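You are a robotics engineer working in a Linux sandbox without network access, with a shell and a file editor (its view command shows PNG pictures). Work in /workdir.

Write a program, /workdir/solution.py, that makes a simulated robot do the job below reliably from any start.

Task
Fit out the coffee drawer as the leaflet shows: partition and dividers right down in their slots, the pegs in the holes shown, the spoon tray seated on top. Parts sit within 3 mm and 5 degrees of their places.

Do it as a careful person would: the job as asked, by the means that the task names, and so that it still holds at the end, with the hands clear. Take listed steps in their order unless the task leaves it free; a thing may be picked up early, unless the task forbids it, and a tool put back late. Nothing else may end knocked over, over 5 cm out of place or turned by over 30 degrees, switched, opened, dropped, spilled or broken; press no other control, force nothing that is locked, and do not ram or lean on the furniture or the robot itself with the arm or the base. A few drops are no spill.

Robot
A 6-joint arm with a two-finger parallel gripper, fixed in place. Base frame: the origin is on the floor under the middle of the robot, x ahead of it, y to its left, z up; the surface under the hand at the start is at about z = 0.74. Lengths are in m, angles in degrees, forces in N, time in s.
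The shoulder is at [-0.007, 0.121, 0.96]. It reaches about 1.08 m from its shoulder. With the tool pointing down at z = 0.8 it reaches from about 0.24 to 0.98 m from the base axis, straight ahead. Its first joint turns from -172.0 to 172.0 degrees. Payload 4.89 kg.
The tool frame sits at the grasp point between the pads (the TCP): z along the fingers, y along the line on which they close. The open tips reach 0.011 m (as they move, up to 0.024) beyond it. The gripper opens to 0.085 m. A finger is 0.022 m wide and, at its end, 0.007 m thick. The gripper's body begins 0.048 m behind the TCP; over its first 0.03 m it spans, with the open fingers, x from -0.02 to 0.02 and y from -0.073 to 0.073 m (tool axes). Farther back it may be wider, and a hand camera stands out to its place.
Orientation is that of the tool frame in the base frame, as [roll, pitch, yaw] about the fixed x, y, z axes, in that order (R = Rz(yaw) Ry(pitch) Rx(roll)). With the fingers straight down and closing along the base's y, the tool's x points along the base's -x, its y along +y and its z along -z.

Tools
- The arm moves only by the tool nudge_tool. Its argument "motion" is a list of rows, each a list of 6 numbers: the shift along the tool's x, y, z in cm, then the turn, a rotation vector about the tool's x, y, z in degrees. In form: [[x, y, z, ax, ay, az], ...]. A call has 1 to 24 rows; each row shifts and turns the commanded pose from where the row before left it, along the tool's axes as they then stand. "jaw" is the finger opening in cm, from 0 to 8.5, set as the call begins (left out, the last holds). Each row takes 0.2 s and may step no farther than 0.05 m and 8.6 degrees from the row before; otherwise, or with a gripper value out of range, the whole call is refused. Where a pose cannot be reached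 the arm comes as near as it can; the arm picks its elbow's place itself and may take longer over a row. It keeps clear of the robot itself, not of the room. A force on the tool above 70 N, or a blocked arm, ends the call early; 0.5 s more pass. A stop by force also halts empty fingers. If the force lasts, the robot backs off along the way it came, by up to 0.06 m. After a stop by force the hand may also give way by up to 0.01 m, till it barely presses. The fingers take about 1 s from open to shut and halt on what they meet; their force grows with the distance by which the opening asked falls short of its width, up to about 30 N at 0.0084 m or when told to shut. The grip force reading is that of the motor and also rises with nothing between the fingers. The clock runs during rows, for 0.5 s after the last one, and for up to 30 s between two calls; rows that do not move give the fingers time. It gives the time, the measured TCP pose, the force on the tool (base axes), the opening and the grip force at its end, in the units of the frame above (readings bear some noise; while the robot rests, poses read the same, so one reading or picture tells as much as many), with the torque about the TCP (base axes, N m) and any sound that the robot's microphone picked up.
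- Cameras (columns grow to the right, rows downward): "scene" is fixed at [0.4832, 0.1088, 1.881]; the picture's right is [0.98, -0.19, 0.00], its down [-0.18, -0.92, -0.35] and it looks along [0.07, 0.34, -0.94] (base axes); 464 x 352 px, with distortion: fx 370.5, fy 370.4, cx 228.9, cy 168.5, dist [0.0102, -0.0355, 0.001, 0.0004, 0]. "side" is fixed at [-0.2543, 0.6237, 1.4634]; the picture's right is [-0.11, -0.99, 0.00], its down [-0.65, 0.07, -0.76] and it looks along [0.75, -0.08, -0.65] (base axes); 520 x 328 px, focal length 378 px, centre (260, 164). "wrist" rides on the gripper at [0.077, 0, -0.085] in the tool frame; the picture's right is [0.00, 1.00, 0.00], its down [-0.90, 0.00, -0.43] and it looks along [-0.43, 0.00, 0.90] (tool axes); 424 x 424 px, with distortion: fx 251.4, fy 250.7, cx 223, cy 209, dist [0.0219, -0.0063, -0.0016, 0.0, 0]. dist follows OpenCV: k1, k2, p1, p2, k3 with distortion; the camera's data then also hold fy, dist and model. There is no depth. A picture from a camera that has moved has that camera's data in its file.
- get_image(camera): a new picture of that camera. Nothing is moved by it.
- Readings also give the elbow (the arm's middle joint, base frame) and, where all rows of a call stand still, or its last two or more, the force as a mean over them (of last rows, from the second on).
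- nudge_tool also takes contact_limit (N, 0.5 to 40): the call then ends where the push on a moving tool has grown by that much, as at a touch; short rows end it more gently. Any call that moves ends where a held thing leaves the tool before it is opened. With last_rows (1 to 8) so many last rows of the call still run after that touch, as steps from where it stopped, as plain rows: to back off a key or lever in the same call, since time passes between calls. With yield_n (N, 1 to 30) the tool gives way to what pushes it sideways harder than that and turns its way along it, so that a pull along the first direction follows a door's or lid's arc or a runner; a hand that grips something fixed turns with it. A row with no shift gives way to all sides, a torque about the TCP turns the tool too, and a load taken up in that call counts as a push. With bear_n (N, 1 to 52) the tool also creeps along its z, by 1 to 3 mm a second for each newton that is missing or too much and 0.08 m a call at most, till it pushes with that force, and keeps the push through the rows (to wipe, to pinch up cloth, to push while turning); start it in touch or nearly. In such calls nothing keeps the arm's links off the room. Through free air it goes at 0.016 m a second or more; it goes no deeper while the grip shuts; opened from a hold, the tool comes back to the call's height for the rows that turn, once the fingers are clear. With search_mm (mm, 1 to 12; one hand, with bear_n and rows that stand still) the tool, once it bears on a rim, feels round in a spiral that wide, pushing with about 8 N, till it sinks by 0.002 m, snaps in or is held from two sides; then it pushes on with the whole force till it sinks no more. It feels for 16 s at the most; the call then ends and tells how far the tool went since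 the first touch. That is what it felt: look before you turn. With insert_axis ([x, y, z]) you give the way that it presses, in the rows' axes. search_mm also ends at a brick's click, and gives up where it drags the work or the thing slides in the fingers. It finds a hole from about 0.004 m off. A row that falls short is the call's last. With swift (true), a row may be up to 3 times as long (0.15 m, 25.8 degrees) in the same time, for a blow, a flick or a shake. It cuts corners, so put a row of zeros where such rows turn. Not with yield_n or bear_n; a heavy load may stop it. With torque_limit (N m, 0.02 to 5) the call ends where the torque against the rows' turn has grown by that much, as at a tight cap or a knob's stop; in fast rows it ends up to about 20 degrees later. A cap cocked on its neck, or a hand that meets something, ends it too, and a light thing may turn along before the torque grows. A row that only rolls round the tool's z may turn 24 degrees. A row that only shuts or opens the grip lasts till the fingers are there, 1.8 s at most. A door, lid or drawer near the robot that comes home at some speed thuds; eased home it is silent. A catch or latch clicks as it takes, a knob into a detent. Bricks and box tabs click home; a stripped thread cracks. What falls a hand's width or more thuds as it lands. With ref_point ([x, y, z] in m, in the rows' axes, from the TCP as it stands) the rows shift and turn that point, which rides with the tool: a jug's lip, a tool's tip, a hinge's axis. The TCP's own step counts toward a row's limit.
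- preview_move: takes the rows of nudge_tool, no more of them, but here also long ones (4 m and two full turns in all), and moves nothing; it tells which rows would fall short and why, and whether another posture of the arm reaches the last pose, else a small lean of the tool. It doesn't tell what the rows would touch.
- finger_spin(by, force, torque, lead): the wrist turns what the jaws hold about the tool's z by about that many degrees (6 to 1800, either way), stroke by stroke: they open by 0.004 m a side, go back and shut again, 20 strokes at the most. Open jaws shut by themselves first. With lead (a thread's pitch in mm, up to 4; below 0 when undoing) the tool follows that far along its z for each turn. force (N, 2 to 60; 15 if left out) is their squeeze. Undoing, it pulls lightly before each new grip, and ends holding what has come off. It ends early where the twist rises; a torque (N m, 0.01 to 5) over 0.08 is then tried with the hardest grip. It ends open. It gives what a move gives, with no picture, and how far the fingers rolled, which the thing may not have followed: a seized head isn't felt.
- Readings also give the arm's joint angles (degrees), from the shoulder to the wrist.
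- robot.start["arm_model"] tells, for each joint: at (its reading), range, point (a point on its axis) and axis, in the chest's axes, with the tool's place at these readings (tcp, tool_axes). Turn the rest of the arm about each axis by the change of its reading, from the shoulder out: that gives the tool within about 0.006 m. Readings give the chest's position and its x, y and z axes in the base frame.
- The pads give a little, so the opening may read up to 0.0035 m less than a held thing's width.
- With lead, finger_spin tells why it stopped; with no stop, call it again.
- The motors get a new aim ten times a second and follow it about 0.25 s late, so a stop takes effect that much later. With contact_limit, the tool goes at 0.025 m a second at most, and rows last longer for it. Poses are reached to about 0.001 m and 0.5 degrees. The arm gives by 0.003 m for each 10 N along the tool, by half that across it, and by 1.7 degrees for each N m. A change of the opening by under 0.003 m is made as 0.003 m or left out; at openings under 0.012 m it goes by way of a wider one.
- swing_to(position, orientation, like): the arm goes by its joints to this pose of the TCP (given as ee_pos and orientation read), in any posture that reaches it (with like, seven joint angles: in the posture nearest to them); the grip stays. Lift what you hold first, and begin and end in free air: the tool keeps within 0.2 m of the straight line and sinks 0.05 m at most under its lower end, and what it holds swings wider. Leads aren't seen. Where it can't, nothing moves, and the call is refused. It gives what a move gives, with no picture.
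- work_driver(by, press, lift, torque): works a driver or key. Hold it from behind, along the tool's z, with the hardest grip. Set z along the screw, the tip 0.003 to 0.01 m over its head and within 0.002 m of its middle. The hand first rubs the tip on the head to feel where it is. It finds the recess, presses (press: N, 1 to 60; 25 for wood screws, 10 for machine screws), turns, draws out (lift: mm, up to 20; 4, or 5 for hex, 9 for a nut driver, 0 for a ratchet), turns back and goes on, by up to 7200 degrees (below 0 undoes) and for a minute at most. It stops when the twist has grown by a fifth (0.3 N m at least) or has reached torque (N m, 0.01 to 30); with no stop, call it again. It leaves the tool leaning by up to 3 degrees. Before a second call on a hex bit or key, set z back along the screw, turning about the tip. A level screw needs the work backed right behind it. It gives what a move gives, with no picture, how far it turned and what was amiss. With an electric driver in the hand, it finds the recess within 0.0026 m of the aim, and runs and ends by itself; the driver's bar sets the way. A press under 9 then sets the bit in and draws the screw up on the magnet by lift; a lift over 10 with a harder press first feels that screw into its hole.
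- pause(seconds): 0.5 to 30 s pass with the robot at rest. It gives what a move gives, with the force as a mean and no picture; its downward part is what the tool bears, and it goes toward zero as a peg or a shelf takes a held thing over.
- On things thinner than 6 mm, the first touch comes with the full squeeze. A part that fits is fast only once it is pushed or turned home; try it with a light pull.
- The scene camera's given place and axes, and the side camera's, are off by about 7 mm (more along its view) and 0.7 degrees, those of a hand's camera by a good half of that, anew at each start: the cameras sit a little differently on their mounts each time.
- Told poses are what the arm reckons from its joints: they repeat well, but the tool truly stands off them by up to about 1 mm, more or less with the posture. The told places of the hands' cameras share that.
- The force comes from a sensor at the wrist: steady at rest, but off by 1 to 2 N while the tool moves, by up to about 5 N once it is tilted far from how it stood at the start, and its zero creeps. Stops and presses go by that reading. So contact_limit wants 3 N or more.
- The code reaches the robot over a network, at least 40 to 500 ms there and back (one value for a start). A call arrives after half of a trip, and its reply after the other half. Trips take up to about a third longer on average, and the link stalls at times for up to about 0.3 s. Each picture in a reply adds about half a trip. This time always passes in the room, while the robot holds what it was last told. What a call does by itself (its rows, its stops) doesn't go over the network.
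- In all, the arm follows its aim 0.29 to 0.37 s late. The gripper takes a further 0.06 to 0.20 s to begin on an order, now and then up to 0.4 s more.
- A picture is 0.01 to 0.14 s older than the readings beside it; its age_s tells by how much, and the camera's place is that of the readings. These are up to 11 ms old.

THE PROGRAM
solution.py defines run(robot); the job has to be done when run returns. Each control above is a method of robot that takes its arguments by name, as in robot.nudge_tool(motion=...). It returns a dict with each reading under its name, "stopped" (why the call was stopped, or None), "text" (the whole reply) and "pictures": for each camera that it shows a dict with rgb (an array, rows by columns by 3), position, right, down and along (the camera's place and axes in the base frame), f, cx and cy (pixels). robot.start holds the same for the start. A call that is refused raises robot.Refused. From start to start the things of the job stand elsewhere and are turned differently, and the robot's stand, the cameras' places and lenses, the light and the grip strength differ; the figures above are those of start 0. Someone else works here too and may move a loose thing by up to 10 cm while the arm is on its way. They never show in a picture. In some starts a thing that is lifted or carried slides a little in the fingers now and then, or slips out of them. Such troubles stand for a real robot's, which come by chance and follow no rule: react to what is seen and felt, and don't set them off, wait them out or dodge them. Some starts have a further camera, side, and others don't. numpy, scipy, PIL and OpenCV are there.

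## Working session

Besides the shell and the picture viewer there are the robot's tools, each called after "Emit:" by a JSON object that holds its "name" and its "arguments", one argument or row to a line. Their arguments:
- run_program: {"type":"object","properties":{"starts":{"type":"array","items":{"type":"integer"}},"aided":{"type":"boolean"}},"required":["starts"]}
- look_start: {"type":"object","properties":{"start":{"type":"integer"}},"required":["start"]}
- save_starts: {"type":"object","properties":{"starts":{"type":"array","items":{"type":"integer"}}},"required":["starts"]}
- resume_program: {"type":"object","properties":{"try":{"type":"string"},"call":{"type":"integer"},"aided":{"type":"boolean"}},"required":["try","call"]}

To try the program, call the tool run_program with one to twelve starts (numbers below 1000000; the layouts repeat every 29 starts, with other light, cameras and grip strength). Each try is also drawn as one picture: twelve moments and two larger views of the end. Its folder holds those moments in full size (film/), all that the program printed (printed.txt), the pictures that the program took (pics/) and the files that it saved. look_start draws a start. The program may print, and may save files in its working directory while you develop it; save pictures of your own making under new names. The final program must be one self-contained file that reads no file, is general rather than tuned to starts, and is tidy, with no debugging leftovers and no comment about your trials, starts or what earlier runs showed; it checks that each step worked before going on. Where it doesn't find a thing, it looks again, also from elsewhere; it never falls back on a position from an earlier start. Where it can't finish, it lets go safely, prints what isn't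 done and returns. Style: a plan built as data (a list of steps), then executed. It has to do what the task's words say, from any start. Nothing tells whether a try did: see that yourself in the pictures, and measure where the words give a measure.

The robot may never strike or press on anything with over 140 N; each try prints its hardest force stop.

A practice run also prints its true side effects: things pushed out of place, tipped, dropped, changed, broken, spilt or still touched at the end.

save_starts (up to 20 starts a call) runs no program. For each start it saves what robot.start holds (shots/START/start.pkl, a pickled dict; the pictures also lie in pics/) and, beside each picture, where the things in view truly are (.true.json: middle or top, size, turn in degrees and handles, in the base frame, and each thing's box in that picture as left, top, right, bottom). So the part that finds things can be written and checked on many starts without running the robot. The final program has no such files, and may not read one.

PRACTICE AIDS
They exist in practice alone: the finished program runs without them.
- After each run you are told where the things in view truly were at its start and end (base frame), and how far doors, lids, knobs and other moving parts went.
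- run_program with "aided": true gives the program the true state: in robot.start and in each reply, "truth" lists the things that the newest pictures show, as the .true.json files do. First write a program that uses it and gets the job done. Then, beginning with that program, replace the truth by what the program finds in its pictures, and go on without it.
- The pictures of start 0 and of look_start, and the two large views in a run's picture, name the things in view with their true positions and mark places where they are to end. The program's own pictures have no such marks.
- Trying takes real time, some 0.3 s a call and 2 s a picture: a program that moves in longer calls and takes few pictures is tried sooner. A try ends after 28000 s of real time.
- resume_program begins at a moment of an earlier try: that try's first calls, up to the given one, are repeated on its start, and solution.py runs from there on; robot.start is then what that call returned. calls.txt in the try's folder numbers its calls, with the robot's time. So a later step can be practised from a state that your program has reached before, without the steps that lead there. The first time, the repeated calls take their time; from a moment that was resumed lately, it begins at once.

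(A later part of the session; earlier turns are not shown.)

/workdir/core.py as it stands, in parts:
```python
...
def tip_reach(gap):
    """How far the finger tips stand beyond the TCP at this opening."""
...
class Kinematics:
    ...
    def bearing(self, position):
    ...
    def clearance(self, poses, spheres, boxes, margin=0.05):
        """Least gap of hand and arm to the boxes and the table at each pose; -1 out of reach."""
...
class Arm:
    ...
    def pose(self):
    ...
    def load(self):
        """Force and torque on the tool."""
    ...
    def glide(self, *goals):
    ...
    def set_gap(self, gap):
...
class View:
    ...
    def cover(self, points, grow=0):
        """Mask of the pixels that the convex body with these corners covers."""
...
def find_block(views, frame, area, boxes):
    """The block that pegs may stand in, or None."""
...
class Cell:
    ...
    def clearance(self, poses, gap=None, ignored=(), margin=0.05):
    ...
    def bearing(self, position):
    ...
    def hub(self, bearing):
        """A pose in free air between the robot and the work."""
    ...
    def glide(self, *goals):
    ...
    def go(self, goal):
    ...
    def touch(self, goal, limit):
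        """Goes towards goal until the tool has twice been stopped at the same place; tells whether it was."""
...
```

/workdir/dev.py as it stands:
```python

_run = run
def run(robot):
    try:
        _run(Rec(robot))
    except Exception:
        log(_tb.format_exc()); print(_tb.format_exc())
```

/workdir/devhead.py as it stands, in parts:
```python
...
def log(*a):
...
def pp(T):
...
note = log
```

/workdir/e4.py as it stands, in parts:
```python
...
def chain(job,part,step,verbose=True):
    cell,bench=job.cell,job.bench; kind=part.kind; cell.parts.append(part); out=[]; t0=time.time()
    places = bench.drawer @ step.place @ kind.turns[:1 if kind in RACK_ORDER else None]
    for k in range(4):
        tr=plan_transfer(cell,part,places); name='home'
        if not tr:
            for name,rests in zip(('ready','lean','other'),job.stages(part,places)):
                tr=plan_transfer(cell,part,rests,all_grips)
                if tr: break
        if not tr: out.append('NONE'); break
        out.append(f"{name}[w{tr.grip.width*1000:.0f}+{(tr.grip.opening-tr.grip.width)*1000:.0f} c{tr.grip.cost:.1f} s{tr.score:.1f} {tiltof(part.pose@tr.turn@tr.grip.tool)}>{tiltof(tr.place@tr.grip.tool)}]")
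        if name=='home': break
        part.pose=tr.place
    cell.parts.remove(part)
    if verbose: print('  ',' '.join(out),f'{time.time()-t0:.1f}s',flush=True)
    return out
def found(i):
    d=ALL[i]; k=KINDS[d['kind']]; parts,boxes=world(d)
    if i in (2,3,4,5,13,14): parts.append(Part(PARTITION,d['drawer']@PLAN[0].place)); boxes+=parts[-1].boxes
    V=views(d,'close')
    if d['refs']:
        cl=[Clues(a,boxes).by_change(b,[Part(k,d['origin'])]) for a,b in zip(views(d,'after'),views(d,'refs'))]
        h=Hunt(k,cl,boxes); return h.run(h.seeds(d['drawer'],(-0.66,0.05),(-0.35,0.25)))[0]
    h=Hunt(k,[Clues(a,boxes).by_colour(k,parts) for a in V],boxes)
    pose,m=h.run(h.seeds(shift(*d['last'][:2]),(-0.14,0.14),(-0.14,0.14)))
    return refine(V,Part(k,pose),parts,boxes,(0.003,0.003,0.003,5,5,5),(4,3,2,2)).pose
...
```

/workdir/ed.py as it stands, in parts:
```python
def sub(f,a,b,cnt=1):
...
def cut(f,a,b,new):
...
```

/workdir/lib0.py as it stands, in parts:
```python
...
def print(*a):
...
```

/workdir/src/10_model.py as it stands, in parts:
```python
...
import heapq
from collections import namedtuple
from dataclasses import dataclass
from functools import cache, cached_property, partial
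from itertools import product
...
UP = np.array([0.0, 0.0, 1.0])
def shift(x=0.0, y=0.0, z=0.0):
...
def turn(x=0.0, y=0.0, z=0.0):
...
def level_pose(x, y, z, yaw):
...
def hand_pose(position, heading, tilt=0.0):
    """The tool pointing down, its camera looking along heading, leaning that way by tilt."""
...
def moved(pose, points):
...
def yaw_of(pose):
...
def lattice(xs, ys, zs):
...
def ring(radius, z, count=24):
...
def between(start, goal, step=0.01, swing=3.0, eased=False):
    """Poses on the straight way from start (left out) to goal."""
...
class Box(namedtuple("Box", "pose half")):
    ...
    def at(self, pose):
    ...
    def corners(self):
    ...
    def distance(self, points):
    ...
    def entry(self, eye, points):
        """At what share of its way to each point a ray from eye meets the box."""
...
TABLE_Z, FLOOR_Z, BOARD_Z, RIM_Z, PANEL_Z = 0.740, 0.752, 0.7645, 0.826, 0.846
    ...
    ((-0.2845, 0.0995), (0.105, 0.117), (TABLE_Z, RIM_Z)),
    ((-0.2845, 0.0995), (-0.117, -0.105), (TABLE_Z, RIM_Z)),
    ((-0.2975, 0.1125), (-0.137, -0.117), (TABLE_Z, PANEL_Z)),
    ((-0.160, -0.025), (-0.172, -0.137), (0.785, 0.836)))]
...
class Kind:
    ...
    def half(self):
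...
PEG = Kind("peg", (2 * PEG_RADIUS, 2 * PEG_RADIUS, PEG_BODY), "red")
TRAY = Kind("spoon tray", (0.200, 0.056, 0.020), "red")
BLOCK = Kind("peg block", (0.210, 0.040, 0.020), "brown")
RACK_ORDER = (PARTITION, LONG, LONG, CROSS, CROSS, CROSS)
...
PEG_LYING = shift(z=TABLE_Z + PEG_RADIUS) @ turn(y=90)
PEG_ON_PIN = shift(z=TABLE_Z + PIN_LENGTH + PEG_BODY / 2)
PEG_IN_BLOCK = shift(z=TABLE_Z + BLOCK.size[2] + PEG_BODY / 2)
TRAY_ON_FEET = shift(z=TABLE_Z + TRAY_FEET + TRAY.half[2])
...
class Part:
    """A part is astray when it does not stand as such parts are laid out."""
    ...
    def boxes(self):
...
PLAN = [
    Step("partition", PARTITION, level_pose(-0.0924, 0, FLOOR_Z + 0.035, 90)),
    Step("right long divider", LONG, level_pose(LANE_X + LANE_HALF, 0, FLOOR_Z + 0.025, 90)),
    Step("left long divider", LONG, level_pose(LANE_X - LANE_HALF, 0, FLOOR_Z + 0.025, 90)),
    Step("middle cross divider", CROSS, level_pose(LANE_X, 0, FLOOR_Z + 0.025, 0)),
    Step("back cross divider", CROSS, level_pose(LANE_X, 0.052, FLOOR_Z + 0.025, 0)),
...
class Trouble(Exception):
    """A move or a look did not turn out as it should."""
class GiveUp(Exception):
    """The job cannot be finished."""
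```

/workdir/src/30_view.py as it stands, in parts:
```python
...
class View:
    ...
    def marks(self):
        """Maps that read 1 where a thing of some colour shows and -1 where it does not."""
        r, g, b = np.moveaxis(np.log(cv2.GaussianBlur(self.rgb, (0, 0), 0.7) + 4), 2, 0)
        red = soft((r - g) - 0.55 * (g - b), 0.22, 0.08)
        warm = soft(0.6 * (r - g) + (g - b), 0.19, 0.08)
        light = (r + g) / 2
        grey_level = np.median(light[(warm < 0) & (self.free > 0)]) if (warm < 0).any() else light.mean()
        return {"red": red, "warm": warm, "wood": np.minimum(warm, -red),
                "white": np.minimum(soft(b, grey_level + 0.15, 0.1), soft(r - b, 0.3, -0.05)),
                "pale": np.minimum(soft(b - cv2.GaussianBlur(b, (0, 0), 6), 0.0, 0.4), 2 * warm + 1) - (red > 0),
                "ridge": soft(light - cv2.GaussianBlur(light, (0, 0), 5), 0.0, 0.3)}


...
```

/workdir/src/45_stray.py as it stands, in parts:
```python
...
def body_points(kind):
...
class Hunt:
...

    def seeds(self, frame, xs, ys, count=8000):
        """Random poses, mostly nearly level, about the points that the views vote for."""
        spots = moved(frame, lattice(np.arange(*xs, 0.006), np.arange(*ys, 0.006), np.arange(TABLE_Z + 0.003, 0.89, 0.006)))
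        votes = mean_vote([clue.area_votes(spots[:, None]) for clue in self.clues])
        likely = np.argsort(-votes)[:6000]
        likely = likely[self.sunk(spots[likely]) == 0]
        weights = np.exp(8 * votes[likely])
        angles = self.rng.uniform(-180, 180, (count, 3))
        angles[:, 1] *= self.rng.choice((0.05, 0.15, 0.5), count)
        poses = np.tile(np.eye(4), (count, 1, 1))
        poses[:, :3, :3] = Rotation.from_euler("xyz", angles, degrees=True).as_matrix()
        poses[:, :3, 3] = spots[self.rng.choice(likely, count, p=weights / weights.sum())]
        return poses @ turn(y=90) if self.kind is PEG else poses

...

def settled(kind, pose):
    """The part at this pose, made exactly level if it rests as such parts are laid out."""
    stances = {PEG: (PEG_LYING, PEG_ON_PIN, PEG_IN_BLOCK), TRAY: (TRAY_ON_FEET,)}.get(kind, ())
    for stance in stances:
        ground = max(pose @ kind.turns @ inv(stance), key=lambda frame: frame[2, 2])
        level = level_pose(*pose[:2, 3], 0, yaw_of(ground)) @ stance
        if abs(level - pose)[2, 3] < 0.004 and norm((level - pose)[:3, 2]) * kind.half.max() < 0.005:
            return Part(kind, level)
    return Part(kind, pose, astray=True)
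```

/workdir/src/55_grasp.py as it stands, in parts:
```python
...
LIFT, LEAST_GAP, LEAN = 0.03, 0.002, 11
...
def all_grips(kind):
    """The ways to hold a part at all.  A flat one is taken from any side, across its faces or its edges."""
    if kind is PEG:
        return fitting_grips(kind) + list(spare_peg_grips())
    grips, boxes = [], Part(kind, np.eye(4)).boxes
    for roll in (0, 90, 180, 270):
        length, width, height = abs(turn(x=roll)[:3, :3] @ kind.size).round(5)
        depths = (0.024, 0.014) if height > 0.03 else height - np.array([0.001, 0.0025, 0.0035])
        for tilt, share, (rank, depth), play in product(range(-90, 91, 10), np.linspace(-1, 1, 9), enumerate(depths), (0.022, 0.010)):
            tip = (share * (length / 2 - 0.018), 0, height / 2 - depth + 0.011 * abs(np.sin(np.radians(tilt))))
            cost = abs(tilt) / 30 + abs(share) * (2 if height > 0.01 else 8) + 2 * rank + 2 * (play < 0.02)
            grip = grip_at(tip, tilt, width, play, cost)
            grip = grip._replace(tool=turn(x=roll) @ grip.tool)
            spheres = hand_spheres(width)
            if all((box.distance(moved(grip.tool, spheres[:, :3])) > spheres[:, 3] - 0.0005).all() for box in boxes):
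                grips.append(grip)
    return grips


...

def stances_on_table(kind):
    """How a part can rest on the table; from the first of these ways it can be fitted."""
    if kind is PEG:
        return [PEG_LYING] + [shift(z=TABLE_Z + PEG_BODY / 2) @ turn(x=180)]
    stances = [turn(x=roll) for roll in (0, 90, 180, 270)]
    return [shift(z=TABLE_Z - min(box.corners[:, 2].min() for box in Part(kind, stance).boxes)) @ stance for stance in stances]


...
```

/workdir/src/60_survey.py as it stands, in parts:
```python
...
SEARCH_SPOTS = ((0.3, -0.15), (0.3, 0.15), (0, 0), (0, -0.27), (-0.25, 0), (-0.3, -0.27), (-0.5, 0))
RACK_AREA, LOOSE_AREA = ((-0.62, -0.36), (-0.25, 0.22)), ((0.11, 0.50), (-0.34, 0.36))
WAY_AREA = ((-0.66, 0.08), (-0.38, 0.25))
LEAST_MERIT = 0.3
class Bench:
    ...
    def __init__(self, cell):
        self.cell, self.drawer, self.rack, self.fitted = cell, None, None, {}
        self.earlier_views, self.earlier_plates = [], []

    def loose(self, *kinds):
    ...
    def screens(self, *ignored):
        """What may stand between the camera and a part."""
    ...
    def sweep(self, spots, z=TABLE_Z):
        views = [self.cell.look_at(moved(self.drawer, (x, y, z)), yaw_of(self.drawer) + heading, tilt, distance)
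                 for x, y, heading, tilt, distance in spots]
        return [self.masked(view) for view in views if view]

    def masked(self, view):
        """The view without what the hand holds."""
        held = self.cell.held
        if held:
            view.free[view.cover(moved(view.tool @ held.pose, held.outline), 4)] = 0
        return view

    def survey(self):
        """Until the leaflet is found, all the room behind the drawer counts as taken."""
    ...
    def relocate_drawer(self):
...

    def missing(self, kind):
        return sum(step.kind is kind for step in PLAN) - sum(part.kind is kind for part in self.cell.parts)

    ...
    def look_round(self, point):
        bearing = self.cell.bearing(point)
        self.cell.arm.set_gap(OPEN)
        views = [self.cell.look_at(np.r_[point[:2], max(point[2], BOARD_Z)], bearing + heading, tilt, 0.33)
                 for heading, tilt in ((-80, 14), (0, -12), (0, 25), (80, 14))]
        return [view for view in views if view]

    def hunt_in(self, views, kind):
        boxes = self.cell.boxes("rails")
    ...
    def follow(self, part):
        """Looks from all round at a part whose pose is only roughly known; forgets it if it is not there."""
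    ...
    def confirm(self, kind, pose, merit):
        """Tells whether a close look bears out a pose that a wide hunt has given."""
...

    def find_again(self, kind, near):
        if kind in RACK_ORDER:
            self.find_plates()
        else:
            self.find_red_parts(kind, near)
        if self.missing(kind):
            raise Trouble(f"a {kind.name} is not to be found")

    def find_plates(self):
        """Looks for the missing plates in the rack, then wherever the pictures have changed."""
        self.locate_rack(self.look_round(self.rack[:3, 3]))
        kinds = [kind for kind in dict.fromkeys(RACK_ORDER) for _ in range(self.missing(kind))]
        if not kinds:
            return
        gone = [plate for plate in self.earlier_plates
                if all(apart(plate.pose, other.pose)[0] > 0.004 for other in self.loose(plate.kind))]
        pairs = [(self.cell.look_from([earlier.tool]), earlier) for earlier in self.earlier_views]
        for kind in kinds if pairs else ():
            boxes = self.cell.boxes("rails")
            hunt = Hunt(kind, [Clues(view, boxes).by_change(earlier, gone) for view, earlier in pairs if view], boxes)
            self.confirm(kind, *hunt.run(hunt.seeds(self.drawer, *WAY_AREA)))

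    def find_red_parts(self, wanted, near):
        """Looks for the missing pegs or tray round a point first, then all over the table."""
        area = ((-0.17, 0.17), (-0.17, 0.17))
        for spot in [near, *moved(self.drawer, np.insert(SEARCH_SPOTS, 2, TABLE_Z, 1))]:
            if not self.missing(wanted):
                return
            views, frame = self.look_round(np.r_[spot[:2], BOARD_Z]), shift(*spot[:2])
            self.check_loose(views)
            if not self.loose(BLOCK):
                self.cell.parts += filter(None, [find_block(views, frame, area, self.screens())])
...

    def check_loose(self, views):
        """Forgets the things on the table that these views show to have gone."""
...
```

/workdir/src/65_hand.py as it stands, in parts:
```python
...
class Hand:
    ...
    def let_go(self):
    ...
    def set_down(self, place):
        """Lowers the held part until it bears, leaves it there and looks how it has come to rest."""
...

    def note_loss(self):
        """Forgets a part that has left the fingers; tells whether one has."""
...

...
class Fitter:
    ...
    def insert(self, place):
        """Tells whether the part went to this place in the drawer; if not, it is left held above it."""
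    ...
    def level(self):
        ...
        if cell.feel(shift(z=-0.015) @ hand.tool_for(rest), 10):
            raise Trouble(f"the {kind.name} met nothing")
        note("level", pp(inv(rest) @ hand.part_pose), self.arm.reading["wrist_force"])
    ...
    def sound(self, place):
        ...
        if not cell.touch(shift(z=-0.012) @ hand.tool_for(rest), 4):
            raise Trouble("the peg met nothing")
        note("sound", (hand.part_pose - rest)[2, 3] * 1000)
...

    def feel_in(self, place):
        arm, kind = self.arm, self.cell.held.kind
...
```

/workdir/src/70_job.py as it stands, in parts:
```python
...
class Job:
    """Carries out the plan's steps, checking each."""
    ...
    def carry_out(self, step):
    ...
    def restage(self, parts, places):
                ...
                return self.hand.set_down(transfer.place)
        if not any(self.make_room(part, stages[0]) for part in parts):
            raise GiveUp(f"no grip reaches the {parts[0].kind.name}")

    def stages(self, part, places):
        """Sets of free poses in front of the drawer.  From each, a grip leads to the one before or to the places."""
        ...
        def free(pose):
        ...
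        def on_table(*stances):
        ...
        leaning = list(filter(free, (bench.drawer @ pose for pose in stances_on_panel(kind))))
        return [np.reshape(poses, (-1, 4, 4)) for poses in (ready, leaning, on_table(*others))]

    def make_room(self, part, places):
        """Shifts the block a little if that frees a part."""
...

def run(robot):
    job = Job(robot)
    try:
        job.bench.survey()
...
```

```bash
cd /workdir && rm -rf src_v5 && cp -r src src_v5 && cat > p1.py <<'E'
from ed import *
sub('10_model.py','((-0.2845, 0.0995), (-0.117, -0.105), (TABLE_Z, RIM_Z)),','((-0.2845, 0.0995), (-0.117, -0.105), (TABLE_Z, RIM_Z)),\n    ((-0.2765, 0.0915), (-0.117, -0.109), (TABLE_Z, 0.837)),')
sub('10_model.py','from collections import namedtuple\n','from collections import namedtuple\nfrom contextlib import suppress\n')
cut('45_stray.py','def settled(kind, pose):',None,'''def settled(kind, pose):
    """The part at this pose, made exactly level if it rests as such parts are laid out or, a plate, on its face."""
    flat = [shift(z=z + kind.half[1]) @ turn(x=90) for z in (TABLE_Z, FLOOR_Z)]
    outline = Part(kind, pose).outline
    for stance in {PEG: (PEG_LYING, PEG_ON_PIN, PEG_IN_BLOCK), TRAY: (TRAY_ON_FEET,)}.get(kind, flat):
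        spin = max(kind.turns, key=lambda spin: (pose @ spin @ inv(stance))[2, 2])
        level = level_pose(*pose[:2, 3], 0, yaw_of(pose @ spin @ inv(stance))) @ stance
        if norm(moved(level, outline) - moved(pose @ spin, outline), axis=1).max() < 0.0065:
            return Part(kind, level, astray=kind in RACK_ORDER)
    return Part(kind, pose, astray=True)
''')
sub('55_grasp.py','''        depths = (0.024, 0.014) if height > 0.03 else height - np.array([0.001, 0.0025, 0.0035])
''','''        depths = (0.024, 0.014) if height > 0.03 else height + np.array([0.007, -0.001, -0.0025])
''')
sub('55_grasp.py','''            cost = abs(tilt) / 30 + abs(share) * (2 if height > 0.01 else 8) + 2 * rank + 2 * (play < 0.02)
''','''            cost = abs(tilt) / 30 + abs(share) * (2 if depth > 0.01 else 8) + 2 * rank + 2 * (play < 0.02)
''')
sub('70_job.py','''        return [np.reshape(poses, (-1, 4, 4)) for poses in (ready, leaning, on_table(*others))]
''','''        lying = [shift(z=0.008) @ pose for pose in on_table(*others)]
        return [np.reshape(poses, (-1, 4, 4)) for poses in (ready, leaning, lying)]
''')
# doubts
sub('60_survey.py','self.earlier_views, self.earlier_plates = [], []','self.earlier_views, self.earlier_plates, self.doubted = [], [], []')
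sub('60_survey.py','''    def missing(self, kind):''','''    def doubt(self, part):
        """Forgets a part that was not seen from above; the second time at one place, looks from all round."""
        again = any(norm(part.pose[:3, 3] - point) < 0.01 for point in self.doubted)
        self.doubted.append(part.pose[:3, 3].copy())
        if again:
            self.follow(part)
        else:
            self.cell.parts.remove(part)

    def missing(self, kind):''')
sub('65_hand.py','''                cell.parts.remove(part)
                raise Trouble(f"the {part.kind.name} is not where it was")''','''                self.bench.doubt(part)
                raise Trouble(f"the {part.kind.name} is not where it was")''')
cut('60_survey.py','    def find_again(self, kind, near):','    def find_plates','''    def find_again(self, kind, near):
        """Looks for the missing parts of a kind round a point first, then all over the table."""
        if kind in RACK_ORDER:
            self.find_plates()
        for spot in [near, *moved(self.drawer, np.insert(SEARCH_SPOTS, 2, TABLE_Z, 1))]:
            if self.missing(kind):
                self.search_round(spot, [kind] if kind in RACK_ORDER else [TRAY, PEG])
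        if self.missing(kind):
            raise Trouble(f"a {kind.name} is not to be found")

''')
cut('60_survey.py','    def find_red_parts(self, wanted, near):','    def check_loose','''    def search_round(self, spot, kinds):
        """Looks by their colour for missing parts of these kinds round a spot."""
        views, where = self.look_round(np.r_[spot[:2], BOARD_Z]), (shift(*spot[:2]), SEARCH_AREA)
        self.check_loose(views)
        if PEG in kinds and not self.loose(BLOCK):
            self.cell.parts += filter(None, [find_block(views, *where, self.screens())])
        for kind in kinds:
            while self.missing(kind):
                hunt = self.hunt_in(views, kind)
                if not self.confirm(kind, *hunt.run(hunt.seeds(*where))):
                    break

''')
sub('60_survey.py','hunt.seeds(self.drawer, *WAY_AREA)','hunt.seeds(self.drawer, WAY_AREA)')
sub('60_survey.py','WAY_AREA = ((-0.66, 0.08), (-0.38, 0.25))','WAY_AREA, SEARCH_AREA = ((-0.66, 0.08), (-0.38, 0.25)), ((-0.17, 0.17), (-0.17, 0.17))')
sub('45_stray.py','def seeds(self, frame, xs, ys, count=8000):','def seeds(self, frame, area, count=8000):')
sub('45_stray.py','''        spots = moved(frame, lattice(np.arange(*xs, 0.006), np.arange(*ys, 0.006), np.arange(TABLE_Z + 0.003, 0.89, 0.006)))
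''','''        spots = moved(frame, lattice(*(np.arange(*span, 0.006) for span in (*area, (TABLE_Z + 0.003, 0.89)))))
''')
# empty sweeps
sub('60_survey.py','''        return [self.masked(view) for view in views if view]

    def masked(self, view):
        """The view without what the hand holds."""
        held = self.cell.held
        if held:
            view.free[view.cover(moved(view.tool @ held.pose, held.outline), 4)] = 0
        return view
''','''        return self.usable(views)

    def usable(self, views):
        """The views that could be taken, without what the hand holds."""
        views, held = [view for view in views if view], self.cell.held
        if not views:
            raise Trouble("there is no room to look")
        for view in views if held else ():
            view.free[view.cover(moved(view.tool @ held.pose, held.outline), 4)] = 0
        return views
''')
sub('60_survey.py','''        return [view for view in views if view]

    def hunt_in''','''        return self.usable(views)

    def hunt_in''')
# drag
sub('55_grasp.py','def stances_on_table(kind):','''def plan_drag(cell, part):
    """Where the shut fingers can press on a part and which way to draw it for more room round it, or None."""
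    points, box = moved(part.pose, body_points(part.kind)), part.kind.box.at(part.pose)
    walls = [wall for wall in cell.boxes(part) if wall.corners[:, 2].max() > points[:, 2].min() + 0.003]

    def room(offset):
        gaps = np.min([wall.distance(points + offset) for wall in walls], axis=0)
        return np.log(np.clip(gaps, -0.004, 0.03) + 0.005).mean()

    spots = moved(part.pose, lattice(*(np.outer(box.half, (0, -0.4, 0.4, -0.8, 0.8)) * (box.half[:, None] > 0.02))))
    tops = [spot + 0.2 * UP * (1 - box.entry(spot + 0.2 * UP, spot)) for spot in np.unique(spots, axis=0)]
    tops.sort(key=lambda top: norm((top - part.pose[:3, 3])[:2]))
    tools = np.array([hand_pose(top + 0.011 * abs(np.sin(np.radians(tilt))) * UP, heading, tilt) @ shift(z=-tip_reach(0))
                      for top in tops for tilt in (0, 20, 40) for heading in range(0, 360, 30)])
    for other in cell.shunned:
        tools = tools[norm((tools - other)[:, :3, 3], axis=1) > 0.01]
    offsets = np.vstack([ring(length, 0, 12) for length in (0.02, 0.04)])
    for offset in sorted(offsets, key=lambda offset: -room(offset) - room(offset / 2)):
        gaps = np.min([cell.clearance(shift(*way) @ tools, 0, [part], 0.005)
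                       for way in (0.03 * UP, 0 * offset, offset / 2, offset)], axis=0)
        if gaps.max(initial=0) > LEAST_GAP:
            return tools[(gaps > LEAST_GAP).argmax()], offset
    return None


def stances_on_table(kind):''')
sub('65_hand.py','''    def note_loss(self):''','''    def drag(self, part, tool, offset):
        """Presses the shut fingers on a part, draws it aside and looks where it has got to."""
        cell, arm = self.cell, self.arm
        note("DRAG", part.kind.name, pp(inv(self.bench.drawer) @ tool), offset)
        cell.shunned.append(tool)
        self.last_seen = part.pose[:3, 3].copy()
        arm.set_gap(0)
        cell.go(shift(z=LIFT) @ tool)
        if cell.touch(shift(z=-0.01) @ tool, 4):
            arm.follow(between(arm.aim, shift(*offset) @ arm.aim, 0.003), bear_n=8)
            arm.aim = arm.pose
        cell.glide(shift(z=LIFT) @ arm.aim)
        part.pose = shift(*offset / 2) @ part.pose
        self.bench.follow(part)

    def note_loss(self):''')
sub('70_job.py','''        if not any(self.make_room(part, stages[0]) for part in parts):
            raise GiveUp(f"no grip reaches the {parts[0].kind.name}")
''','''        if any(self.make_room(part, stages[0]) for part in parts):
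            return
        for part in parts:
            drag = plan_drag(self.cell, part)
            if drag:
                return self.hand.drag(part, *drag)
        raise GiveUp(f"no grip reaches the {parts[0].kind.name}")
''')
sub('65_hand.py','''            raise Trouble(f"the {kind.name} met nothing")''','''            self.met_nothing()''')
sub('65_hand.py','''            raise Trouble("the peg met nothing")''','''            self.met_nothing()''')
sub('65_hand.py','''    def feel_in(self, place):''','''    def met_nothing(self):
        self.hand.bench.relocate_drawer()
        raise Trouble("the drawer was not where it was expected")

    def feel_in(self, place):''')
cut('70_job.py','\n\ndef run(robot):',None,'''
    def withdraw(self):
        """Leaves what the hand holds where it was taken, or else on what is below, and goes clear."""
        cell, hand = self.cell, self.hand
        hand.note_loss()
        if cell.held:
            with suppress(Trouble):
                hand.set_down(hand.origin)
        if cell.held:
            with suppress(Trouble):
                cell.touch(shift(z=-0.3) @ self.arm.aim, 6)
                hand.let_go()
        with suppress(Trouble):
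            cell.go(cell.hub(cell.bearing(self.arm.pose[:3, 3])))


def run(robot):
    job = Job(robot)
    try:
        job.bench.survey()
        for step in PLAN:
            job.carry_out(step)
    except (Trouble, GiveUp, robot.Refused) as trouble:
        print("Stopped:", trouble)
        note("Stopped:", trouble)
    finally:
        job.withdraw()
    left = [step.label for step in PLAN if step.label not in job.bench.fitted]
    print("Not done: " + ", ".join(left) if left else "The drawer is fitted out.")
''')
E
python3 p1.py && python3 build.py devhead.py dev.py && python3 lint.py && sed -i 's/h.seeds(d\[.drawer.\],(-0.66,0.05),(-0.35,0.25))/h.seeds(d["drawer"],((-0.66,0.05),(-0.35,0.25)))/; s/(-0.14,0.14),(-0.14,0.14)))/((-0.14,0.14),(-0.14,0.14))))/' e4.py && sed -i "s/if not tr: out.append('NONE'); break/if not tr:\n            dg=plan_drag(cell,part); out.append('NONE' if not dg else f'DRAG{(inv(bench.drawer)[:3,:3]@dg[1]*1000).round()}')\n            if not dg: break\n            part.pose=shift(*dg[1])@part.pose; continue/" e4.py && python3 -c "
import pickle; P=pickle.load(open('found.pkl','rb')); print(sorted(P))" && cat dd.py && timeout 560 python3 e4.py 0 1 2 3 4 5 6 7 8 9 10 11 12 13 14
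```

```text
unknown attrs ['SIGNS']
unused ['_b', '_time'] []
[0, 1, 2, 3, 4, 5, 6, 7, 8, 9, 12, 13, 14, 15, 16, 17, 20, 21, 23, 26, 28]
from off import *
KINDS={k.name:k for k in (PARTITION,LONG,CROSS,PEG,TRAY,BLOCK)}
def drops(run):
    L=open(run+'/log.txt').read().split('\n'); imgs=[]; out=[]; cur=None
    for l in L:
        if l.endswith('image wrist'): imgs.append(int(l.split()[0][1:]))
        if l.startswith('REFS'): refs=imgs[-5:]
        if l.startswith('AFTER'): k=int(l.split()[1]); imgs=[]
        if l.startswith('CLOSE'): after=imgs; imgs=[]
        if l.startswith('END'):
            d=pickle.load(open(f'{run}/drop{k}.pkl','rb')); d.update(run=run,k=k,refs=refs if k<6 else [],after=after,close=imgs[:]); out.append(d)
    return out
def views(d,key): return [load(d['run'],n,d['tint'],d['corr']) for n in d[key]]
ALL=[d for run in sorted(glob.glob('runs/024*')+glob.glob('runs/025*')) for d in drops(run)]
if __name__=='__main__':
    ims=[]
    for i,d in enumerate(ALL):
        v=views(d,'close')[1]; im=canvas(v,1)[:300]; cv2.putText(im,f"{i} {d['run'][9:]} {d['k']}",(5,18),0,0.6,(0,255,255),2); ims.append(cv2.resize(im,None,fx=.75,fy=.75,interpolation=cv2.INTER_AREA))
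    while len(ims)%6: ims.append(ims[0]*0)
    cv2.imwrite('v/a.png',np.vstack([np.hstack(ims[i:i+6]) for i in range(0,len(ims),6)]))
0 long divider   home[w6+14 c-2.6 s10.4 tilt 1v>tilt 0v] 0.0s
1 long divider   lean[w50+22 c5.0 s-0.7 tilt 30^>tilt 49v] ready[w6+22 c1.8 s4.7 tilt 51^>tilt 40v] home[w6+14 c-2.6 s10.6 tilt 0v>tilt 0v] 14.3s
2 peg   ready[w22+9 c13.5 s-9.3 tilt 16^>tilt 10^] home[w22+22 c4.5 s1.3 tilt 50^>tilt 40v] 8.9s
3 peg   ready[w22+9 c12.2 s-5.0 tilt 40v>tilt 40v] home[w22+22 c5.4 s0.5 tilt 50^>tilt 40v] 10.6s
4 peg   ready[w22+9 c12.2 s-7.2 tilt 40^>tilt 40^] home[w22+22 c4.5 s1.0 tilt 50^>tilt 40v] 10.3s
5 spoon tray   home[w56+16 c0.0 s7.8 tilt 0v>tilt 0v] 0.0s
6 cross divider   home[w6+14 c-2.6 s10.2 tilt 0v>tilt 0v] 0.0s
7 cross divider   lean[w50+22 c4.0 s-0.3 tilt 60^>tilt 19v] ready[w6+22 c2.8 s3.6 tilt 51v>tilt 40^] home[w6+14 c-2.0 s9.5 tilt 0v>tilt 0v] 3.4s
8 peg   home[w22+22 c5.5 s0.2 tilt 40v>tilt 50^] 0.4s
9 spoon tray   DRAG[-19.   5.   0.] lean[w20+22 c1.8 s1.9 tilt 40^>tilt 51v] ready[w56+22 c2.2 s3.8 tilt 29v>tilt 50^] home[w56+16 c0.0 s5.4 tilt 0v>tilt 0v] 8.5s
10 partition   home[w9+14 c-2.6 s10.5 tilt 0v>tilt 0v] 0.0s
11 long divider   home[w6+14 c-2.6 s10.1 tilt 5v>tilt 0v] 0.0s
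12 long divider   home[w6+14 c-2.6 s10.4 tilt 5^>tilt 0v] 0.0s
13 peg   ready[w22+22 c5.5 s-2.7 tilt 44^>tilt 40^] home[w22+22 c5.5 s0.3 tilt 40v>tilt 50^] 14.1s
14 spoon tray   lean[w20+10 c3.8 s-3.0 tilt 41^>tilt 51v] home[w56+16 c8.1 s-2.0 tilt 44v>tilt 35^] 2.5s
numpy/_core/fromnumeric.py:3860: RuntimeWarning: Mean of empty slice.
  return _methods._mean(a, axis=axis, dtype=dtype,
numpy/_core/_methods.py:144: RuntimeWarning: invalid value encountered in divide
  ret = ret.dtype.type(ret / rcount)
```

```bash
cd /workdir && timeout 560 python3 -W error e4.py 15 16 17 18 19 20 21 22 23 24 25 26 27 28 2>&1 | tail -30
```

```text
  File "/workdir/core.py", line 2011, in on_table
    return [pose for pose in poses if all(free(shift(*aside) @ pose) for aside in ring(0.02, 0, 4))]
                                      ~~~^^^^^^^^^^^^^^^^^^^^^^^^^^^^^^^^^^^^^^^^^^^^^^^^^^^^^^^^^^
  File "/workdir/core.py", line 2011, in <genexpr>
    return [pose for pose in poses if all(free(shift(*aside) @ pose) for aside in ring(0.02, 0, 4))]
                                          ~~~~^^^^^^^^^^^^^^^^^^^^^^
  File "/workdir/core.py", line 2006, in free
    littered = (view.read(view.marks["warm"], view.project(below)) > 0) & view.sees(below, cell.boxes())
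                          ^^^^^^^^^^
    val = self.func(instance)
  File "/workdir/core.py", line 512, in marks
    grey_level = np.median(light[(warm < 0) & (self.free > 0)]) if (warm < 0).any() else light.mean()
                 ~~~~~~~~~^^^^^^^^^^^^^^^^^^^^^^^^^^^^^^^^^^^^^
    return _ureduce(a, func=_median, keepdims=keepdims, axis=axis, out=out,
                    overwrite_input=overwrite_input)
    r = func(a, **kwargs)
    rout = mean(part[indexer], axis=axis, out=out)
    return _methods._mean(a, axis=axis, dtype=dtype,
           ~~~~~~~~~~~~~~^^^^^^^^^^^^^^^^^^^^^^^^^^^
                          out=out, **kwargs)
                          ^^^^^^^^^^^^^^^^^^
    warnings.warn("Mean of empty slice.", RuntimeWarning, stacklevel=2)
    ~~~~~~~~~~~~~^^^^^^^^^^^^^^^^^^^^^^^^^^^^^^^^^^^^^^^^^^^^^^^^^^^^^^
RuntimeWarning: Mean of empty slice.
```

```bash
cd /workdir && python3 - <<'E'
from ed import *
sub('30_view.py','''        light = (r + g) / 2
        grey_level = np.median(light[(warm < 0) & (self.free > 0)]) if (warm < 0).any() else light.mean()
''','''        light, grey = (r + g) / 2, (warm < 0) & (self.free > 0)
        grey_level = np.median(light[grey] if grey.any() else light)
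''')
E
python3 build.py devhead.py dev.py && timeout 560 python3 -W error::RuntimeWarning e4.py 15 16 17 18 19 20 21 22 23 24 25 26 27 28 2>&1 | tail -30
```

```text
15 long divider   home[w6+14 c-2.6 s10.4 tilt 1v>tilt 0v] 0.0s
16 cross divider   home[w6+14 c-2.6 s9.9 tilt 1v>tilt 0v] 0.0s
17 peg   ready[w22+9 c13.5 s-9.3 tilt 14^>tilt 10^] home[w22+22 c4.5 s1.3 tilt 50^>tilt 40v] 8.3s
18 peg   ready[w69+12 c16.8 s-11.7 tilt 6v>tilt 0v] home[w22+22 c4.5 s1.4 tilt 50^>tilt 40v] 7.3s
19 peg   ready[w22+9 c13.5 s-9.3 tilt 12v>tilt 10v] home[w22+22 c4.5 s1.0 tilt 50^>tilt 40v] 7.5s
20 spoon tray   home[w56+16 c1.5 s1.5 tilt 27v>tilt 15v] 0.0s
21 partition   DRAG[ -6. -40.   0.] DRAG[ -6. -40.   0.] lean[w70+15 c8.3 s-7.3 tilt 30v>tilt 69^] ready[w9+22 c1.8 s4.8 tilt 51^>tilt 40v] 16.9s
22 long divider   home[w6+14 c-2.6 s10.6 tilt 0v>tilt 0v] 0.0s
23 peg   home[w22+22 c7.3 s-6.3 tilt 15v>tilt 60^] 0.2s
24 peg   ready[w22+9 c12.2 s-4.7 tilt 18v>tilt 40^] home[w22+22 c4.5 s1.2 tilt 50^>tilt 40v] 10.4s
25 spoon tray   home[w56+16 c2.9 s1.8 tilt 1v>tilt 0v] 0.0s
26 cross divider   home[w6+14 c-2.0 s9.5 tilt 6v>tilt 0v] 0.0s
27 cross divider   ready[w6+10 c4.0 s0.1 tilt 9v>tilt 0v] home[w6+14 c-2.0 s9.7 tilt 0v>tilt 0v] 3.9s
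28 spoon tray   home[w56+16 c0.0 s1.5 tilt 14v>tilt 0v] 0.0s
```

```bash
cd /workdir && python3 lint.py
```

```text
unknown attrs ['SIGNS']
unused ['_b', '_time'] []
```

Emit:
{"name": "run_program", "arguments": {
  "starts": [27,28,41,44,45,29,30,31],
  "aided": true
}}

```text
start 27: the program ran to its end; ended at 888 s after 428 calls; force stops 0; side effects: none; picture: runs/026_start27/film.png
truly, at the start (base frame, m): coffee drawer middle [0.526, 0.427, 0.793], turned -41.0 degrees; drawer partition middle [0.326, 0.652, 0.781], turned 40.0 degrees; long divider middle [0.303, 0.68, 0.771], turned 40.0 degrees; long divider middle [0.28, 0.707, 0.771], turned 40.0 degrees; cross divider middle [0.257, 0.735, 0.771], turned 40.0 degrees; cross divider middle [0.234, 0.763, 0.771], turned 40.0 degrees; cross divider middle [0.21, 0.79, 0.771], turned 40.0 degrees; saucer peg middle [0.602, 0.063, 0.774], turned -42.0 degrees; saucer peg middle [0.783, 0.302, 0.783], turned -37.0 degrees; saucer peg middle [0.816, 0.344, 0.783], turned -37.0 degrees; saucer peg middle [0.881, 0.246, 0.774], turned -96.0 degrees; spoon tray middle [0.823, 0.13, 0.754], turned 54.0 degrees; leaflet middle [0.681, 0.645, 0.949], turned -37.0 degrees; drilled peg block middle [0.799, 0.323, 0.75], turned -37.0 degrees
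truly, at the end (base frame, m): coffee drawer middle [0.526, 0.427, 0.793], turned -41.0 degrees; drawer partition middle [0.545, 0.448, 0.787], turned 49.0 degrees; long divider middle [0.496, 0.491, 0.777], turned 49.0 degrees; long divider middle [0.452, 0.529, 0.777], turned 49.0 degrees; cross divider middle [0.474, 0.51, 0.777], turned -41.0 degrees; cross divider middle [0.508, 0.549, 0.777], turned -41.0 degrees; cross divider middle [0.44, 0.471, 0.777], turned -41.0 degrees; saucer peg middle [0.682, 0.393, 0.787], turned -56.0 degrees; saucer peg middle [0.547, 0.383, 0.787], turned -52.0 degrees; saucer peg middle [0.619, 0.32, 0.787], turned -67.0 degrees; saucer peg middle [0.61, 0.456, 0.787], turned -111.0 degrees; spoon tray middle [0.474, 0.51, 0.808], turned 139.0 degrees; leaflet middle [0.681, 0.645, 0.949], turned -37.0 degrees; slotted divider holder middle [0.269, 0.721, 0.75], turned -50.0 degrees
The drawer is fitted out.

start 28: the program ran to its end; ended at 1016 s after 468 calls; force stops 0; side effects: none; picture: runs/026_start28/film.png
truly, at the start (base frame, m): coffee drawer middle [0.641, -0.065, 0.793], turned -86.0 degrees; drawer partition middle [0.636, 0.212, 0.781], turned -4.0 degrees; long divider middle [0.639, 0.248, 0.771], turned -4.0 degrees; long divider middle [0.641, 0.284, 0.771], turned -4.0 degrees; cross divider middle [0.644, 0.32, 0.771], turned -4.0 degrees; cross divider middle [0.647, 0.356, 0.771], turned -4.0 degrees; cross divider middle [0.649, 0.392, 0.771], turned -4.0 degrees; saucer peg middle [0.52, -0.315, 0.774], turned -114.0 degrees; saucer peg middle [0.722, -0.287, 0.751], turned -55.0 degrees; saucer peg middle [0.782, -0.398, 0.751], turned 179.0 degrees; saucer peg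 middle [0.828, -0.337, 0.783], turned -93.0 degrees; spoon tray middle [0.747, -0.501, 0.754], turned 35.0 degrees; drilled peg block middle [0.748, -0.333, 0.75], turned -93.0 degrees
truly, at the end (base frame, m): coffee drawer middle [0.641, -0.065, 0.793], turned -86.0 degrees; drawer partition middle [0.669, -0.063, 0.787], turned 4.0 degrees; long divider middle [0.665, 0.001, 0.777], turned 4.0 degrees; long divider middle [0.661, 0.06, 0.777], turned 4.0 degrees; cross divider middle [0.663, 0.031, 0.777], turned -86.0 degrees; cross divider middle [0.715, 0.034, 0.777], turned -86.0 degrees; cross divider middle [0.611, 0.027, 0.777], turned -86.0 degrees; saucer peg middle [0.725, -0.2, 0.787], turned -100.0 degrees; saucer peg middle [0.63, -0.206, 0.787], turned 64.0 degrees; saucer peg middle [0.623, -0.11, 0.787], turned -38.0 degrees; saucer peg middle [0.719, -0.104, 0.787], turned -109.0 degrees; spoon tray middle [0.664, 0.03, 0.808], turned 94.0 degrees; slotted divider holder middle [0.643, 0.302, 0.75], turned -94.0 degrees; leaflet middle [0.938, -0.025, 0.949], turned -82.0 degrees
The drawer is fitted out.

start 41: the program ran to its end; ended at 1107 s after 432 calls; force stops 0; side effects: none; picture: runs/026_start41/film.png
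truly, at the start (base frame, m): coffee drawer middle [0.465, -0.568, 0.793], turned -132.0 degrees; drawer partition middle [0.557, -0.288, 0.781], turned -40.0 degrees; long divider middle [0.58, -0.26, 0.771], turned -40.0 degrees; long divider middle [0.604, -0.233, 0.771], turned -40.0 degrees; cross divider middle [0.627, -0.205, 0.771], turned -40.0 degrees; cross divider middle [0.65, -0.178, 0.771], turned -40.0 degrees; cross divider middle [0.673, -0.15, 0.771], turned -40.0 degrees; saucer peg middle [0.311, -0.737, 0.751], turned 85.0 degrees; saucer peg middle [0.247, -0.729, 0.783], turned -146.0 degrees; saucer peg middle [0.277, -0.774, 0.783], turned -146.0 degrees; saucer peg middle [0.466, -0.944, 0.774], turned 174.0 degrees; spoon tray middle [0.259, -1.001, 0.754], turned 31.0 degrees; slotted divider holder middle [0.615, -0.219, 0.75], turned -130.0 degrees
truly, at the end (base frame, m): coffee drawer middle [0.465, -0.568, 0.793], turned -132.0 degrees; drawer partition middle [0.485, -0.586, 0.787], turned -42.0 degrees; long divider middle [0.529, -0.538, 0.777], turned -42.0 degrees; long divider middle [0.568, -0.495, 0.777], turned -42.0 degrees; cross divider middle [0.548, -0.517, 0.777], turned -132.0 degrees; cross divider middle [0.587, -0.552, 0.777], turned -132.0 degrees; cross divider middle [0.51, -0.482, 0.777], turned -132.0 degrees; saucer peg middle [0.356, -0.658, 0.787], turned -12.0 degrees; saucer peg middle [0.427, -0.723, 0.787], turned -176.0 degrees; saucer peg middle [0.492, -0.651, 0.787], turned -161.0 degrees; saucer peg middle [0.421, -0.587, 0.787], turned -55.0 degrees; spoon tray middle [0.548, -0.516, 0.808], turned 48.0 degrees; slotted divider holder middle [0.615, -0.219, 0.75], turned -130.0 degrees
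The drawer is fitted out.

start 44: the program ran to its end; ended at 892 s after 406 calls; force stops 0; side effects: none; picture: runs/026_start44/film.png
truly, at the start (base frame, m): coffee drawer middle [0.62, 0.458, 0.793], turned -44.0 degrees; drawer partition middle [0.36, 0.608, 0.781], turned 36.0 degrees; long divider middle [0.339, 0.637, 0.771], turned 36.0 degrees; long divider middle [0.317, 0.666, 0.771], turned 36.0 degrees; cross divider middle [0.296, 0.695, 0.771], turned 36.0 degrees; cross divider middle [0.275, 0.724, 0.771], turned 36.0 degrees; cross divider middle [0.253, 0.753, 0.771], turned 36.0 degrees; saucer peg middle [0.638, 0.156, 0.774], turned -63.0 degrees; saucer peg middle [0.824, 0.301, 0.783], turned -43.0 degrees; saucer peg middle [0.86, 0.34, 0.783], turned -43.0 degrees; saucer peg middle [0.931, 0.344, 0.774], turned -7.0 degrees; spoon tray middle [0.984, 0.25, 0.754], turned 120.0 degrees; slotted divider holder middle [0.307, 0.68, 0.75], turned -54.0 degrees
truly, at the end (base frame, m): coffee drawer middle [0.619, 0.458, 0.793], turned -44.0 degrees; drawer partition middle [0.639, 0.477, 0.787], turned 46.0 degrees; long divider middle [0.592, 0.523, 0.777], turned 46.0 degrees; long divider middle [0.55, 0.563, 0.777], turned 46.0 degrees; cross divider middle [0.571, 0.543, 0.777], turned -44.0 degrees; cross divider middle [0.608, 0.58, 0.777], turned -44.0 degrees; cross divider middle [0.535, 0.506, 0.777], turned -44.0 degrees; saucer peg middle [0.703, 0.481, 0.787], turned -74.0 degrees; saucer peg middle [0.773, 0.414, 0.787], turned -73.0 degrees; saucer peg middle [0.637, 0.413, 0.787], turned -57.0 degrees; saucer peg middle [0.706, 0.346, 0.787], turned -77.0 degrees; spoon tray middle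 [0.571, 0.543, 0.808], turned 136.0 degrees; slotted divider holder middle [0.307, 0.68, 0.75], turned -54.0 degrees
The drawer is fitted out.

start 45: the program ran to its end; ended at 963 s after 436 calls; force stops 0; side effects: none; picture: runs/026_start45/film.png
truly, at the start (base frame, m): coffee drawer middle [0.719, -0.051, 0.793], turned -89.0 degrees; drawer partition middle [0.721, 0.213, 0.781], turned 18.0 degrees; long divider middle [0.71, 0.247, 0.771], turned 18.0 degrees; long divider middle [0.699, 0.281, 0.771], turned 18.0 degrees; cross divider middle [0.688, 0.315, 0.771], turned 18.0 degrees; cross divider middle [0.677, 0.35, 0.771], turned 18.0 degrees; cross divider middle [0.665, 0.384, 0.771], turned 18.0 degrees; saucer peg middle [0.536, -0.308, 0.774], turned -17.0 degrees; saucer peg middle [0.756, -0.328, 0.783], turned -91.0 degrees; saucer peg middle [0.837, -0.39, 0.751], turned -168.0 degrees; saucer peg middle [1.011, -0.315, 0.774], turned -174.0 degrees; spoon tray middle [0.727, -0.506, 0.754], turned -122.0 degrees
truly, at the end (base frame, m): coffee drawer middle [0.719, -0.052, 0.793], turned -89.0 degrees; drawer partition middle [0.746, -0.051, 0.787], turned 1.0 degrees; long divider middle [0.745, 0.014, 0.777], turned 1.0 degrees; long divider middle [0.744, 0.072, 0.777], turned 1.0 degrees; cross divider middle [0.745, 0.043, 0.777], turned -90.0 degrees; cross divider middle [0.797, 0.043, 0.777], turned -89.0 degrees; cross divider middle [0.692, 0.042, 0.777], turned -90.0 degrees; saucer peg middle [0.796, -0.19, 0.787], turned -45.0 degrees; saucer peg middle [0.795, -0.095, 0.787], turned -106.0 degrees; saucer peg middle [0.7, -0.192, 0.787], turned 90.0 degrees; saucer peg middle [0.699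, -0.096, 0.787], turned -88.0 degrees; spoon tray middle [0.745, 0.043, 0.808], turned -89.0 degrees; slotted divider holder middle [0.693, 0.298, 0.75], turned -72.0 degrees
The drawer is fitted out.

start 29: the program ran to its end; ended at 958 s after 430 calls; force stops 0; side effects: none; picture: runs/026_start29/film.png
truly, at the start (base frame, m): coffee drawer middle [0.564, 0.464, 0.793], turned -44.0 degrees; drawer partition middle [0.324, 0.658, 0.781], turned 33.0 degrees; long divider middle [0.305, 0.689, 0.771], turned 33.0 degrees; long divider middle [0.285, 0.719, 0.771], turned 33.0 degrees; cross divider middle [0.266, 0.749, 0.771], turned 33.0 degrees; cross divider middle [0.246, 0.779, 0.771], turned 33.0 degrees; cross divider middle [0.226, 0.809, 0.771], turned 33.0 degrees; saucer peg middle [0.691, 0.199, 0.751], turned -46.0 degrees; saucer peg middle [0.824, 0.213, 0.774], turned 97.0 degrees; saucer peg middle [0.814, 0.327, 0.783], turned -46.0 degrees; saucer peg middle [0.938, 0.515, 0.774], turned -103.0 degrees; spoon tray middle [0.959, 0.22, 0.754], turned -158.0 degrees; slotted divider holder middle [0.275, 0.734, 0.75], turned -57.0 degrees
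truly, at the end (base frame, m): coffee drawer middle [0.564, 0.464, 0.793], turned -44.0 degrees; drawer partition middle [0.584, 0.484, 0.787], turned 46.0 degrees; long divider middle [0.537, 0.529, 0.777], turned 46.0 degrees; long divider middle [0.495, 0.569, 0.777], turned 46.0 degrees; cross divider middle [0.516, 0.549, 0.777], turned -44.0 degrees; cross divider middle [0.552, 0.586, 0.777], turned -44.0 degrees; cross divider middle [0.48, 0.511, 0.777], turned -44.0 degrees; saucer peg middle [0.65, 0.351, 0.787], turned -31.0 degrees; saucer peg middle [0.649, 0.487, 0.787], turned 81.0 degrees; saucer peg middle [0.718, 0.42, 0.787], turned -91.0 degrees; saucer peg middle [0.581, 0.419, 0.787], turned 2.0 degrees; spoon tray middle [0.516, 0.549, 0.808], turned -44.0 degrees
The drawer is fitted out.

start 30: the program ran to its end; ended at 1031 s after 479 calls; force stops 0; side effects: none; picture: runs/026_start30/film.png
truly, at the start (base frame, m): coffee drawer middle [0.541, 0.446, 0.793], turned -39.0 degrees; drawer partition middle [0.378, 0.667, 0.781], turned 44.0 degrees; long divider middle [0.353, 0.693, 0.771], turned 44.0 degrees; long divider middle [0.328, 0.719, 0.771], turned 44.0 degrees; cross divider middle [0.303, 0.745, 0.771], turned 44.0 degrees; cross divider middle [0.278, 0.771, 0.771], turned 44.0 degrees; cross divider middle [0.253, 0.797, 0.771], turned 44.0 degrees; saucer peg middle [0.644, 0.175, 0.774], turned -176.0 degrees; saucer peg middle [0.773, 0.272, 0.783], turned -39.0 degrees; saucer peg middle [0.807, 0.314, 0.783], turned -39.0 degrees; saucer peg middle [0.888, 0.326, 0.751], turned -129.0 degrees; spoon tray middle [0.897, 0.156, 0.754], turned -116.0 degrees; leaflet middle [0.716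, 0.681, 0.949], turned -37.0 degrees; drilled peg block middle [0.79, 0.293, 0.75], turned -39.0 degrees
truly, at the end (base frame, m): coffee drawer middle [0.541, 0.446, 0.793], turned -39.0 degrees; drawer partition middle [0.559, 0.468, 0.787], turned 51.0 degrees; long divider middle [0.508, 0.508, 0.777], turned 51.0 degrees; long divider middle [0.463, 0.545, 0.777], turned 51.0 degrees; cross divider middle [0.486, 0.526, 0.777], turned -39.0 degrees; cross divider middle [0.518, 0.567, 0.777], turned -39.0 degrees; cross divider middle [0.453, 0.486, 0.777], turned -39.0 degrees; saucer peg middle [0.563, 0.403, 0.787], turned 153.0 degrees; saucer peg middle [0.624, 0.478, 0.787], turned -54.0 degrees; saucer peg middle [0.698, 0.418, 0.787], turned -69.0 degrees; saucer peg middle [0.638, 0.343, 0.787], turned 173.0 degrees; spoon tray middle [0.486, 0.528, 0.808], turned -39.0 degrees; slotted divider holder middle [0.315, 0.732, 0.75], turned -46.0 degrees
The drawer is fitted out.

start 31: the program ran to its end; ended at 906 s after 423 calls; force stops 0; side effects: none; picture: runs/026_start31/film.png
truly, at the start (base frame, m): coffee drawer middle [0.469, 0.401, 0.793], turned -46.0 degrees; drawer partition middle [0.3, 0.592, 0.781], turned 53.0 degrees; long divider middle [0.271, 0.613, 0.771], turned 53.0 degrees; long divider middle [0.243, 0.635, 0.771], turned 53.0 degrees; cross divider middle [0.214, 0.657, 0.771], turned 53.0 degrees; cross divider middle [0.185, 0.679, 0.771], turned 53.0 degrees; cross divider middle [0.157, 0.7, 0.771], turned 53.0 degrees; saucer peg middle [0.562, 0.032, 0.774], turned 169.0 degrees; saucer peg middle [0.696, 0.229, 0.783], turned -51.0 degrees; saucer peg middle [0.764, 0.143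, 0.774], turned -77.0 degrees; saucer peg middle [0.826, 0.387, 0.774], turned 99.0 degrees; spoon tray middle [0.879, 0.217, 0.754], turned -40.0 degrees; slotted divider holder middle [0.228, 0.646, 0.75], turned -37.0 degrees
truly, at the end (base frame, m): coffee drawer middle [0.469, 0.401, 0.793], turned -46.0 degrees; drawer partition middle [0.489, 0.42, 0.787], turned 44.0 degrees; long divider middle [0.444, 0.467, 0.777], turned 44.0 degrees; long divider middle [0.403, 0.509, 0.777], turned 44.0 degrees; cross divider middle [0.423, 0.488, 0.777], turned -46.0 degrees; cross divider middle [0.46, 0.524, 0.777], turned -46.0 degrees; cross divider middle [0.386, 0.451, 0.777], turned -46.0 degrees; saucer peg middle [0.621, 0.353, 0.787], turned 152.0 degrees; saucer peg middle [0.485, 0.355, 0.787], turned -67.0 degrees; saucer peg middle [0.554, 0.422, 0.787], turned -92.0 degrees; saucer peg middle [0.552, 0.286, 0.787], turned 85.0 degrees; spoon tray middle [0.423, 0.488, 0.808], turned -46.0 degrees; slotted divider holder middle [0.228, 0.646, 0.75], turned -37.0 degrees; leaflet middle [0.681, 0.645, 0.949], turned -37.0 degrees
The drawer is fitted out.
```

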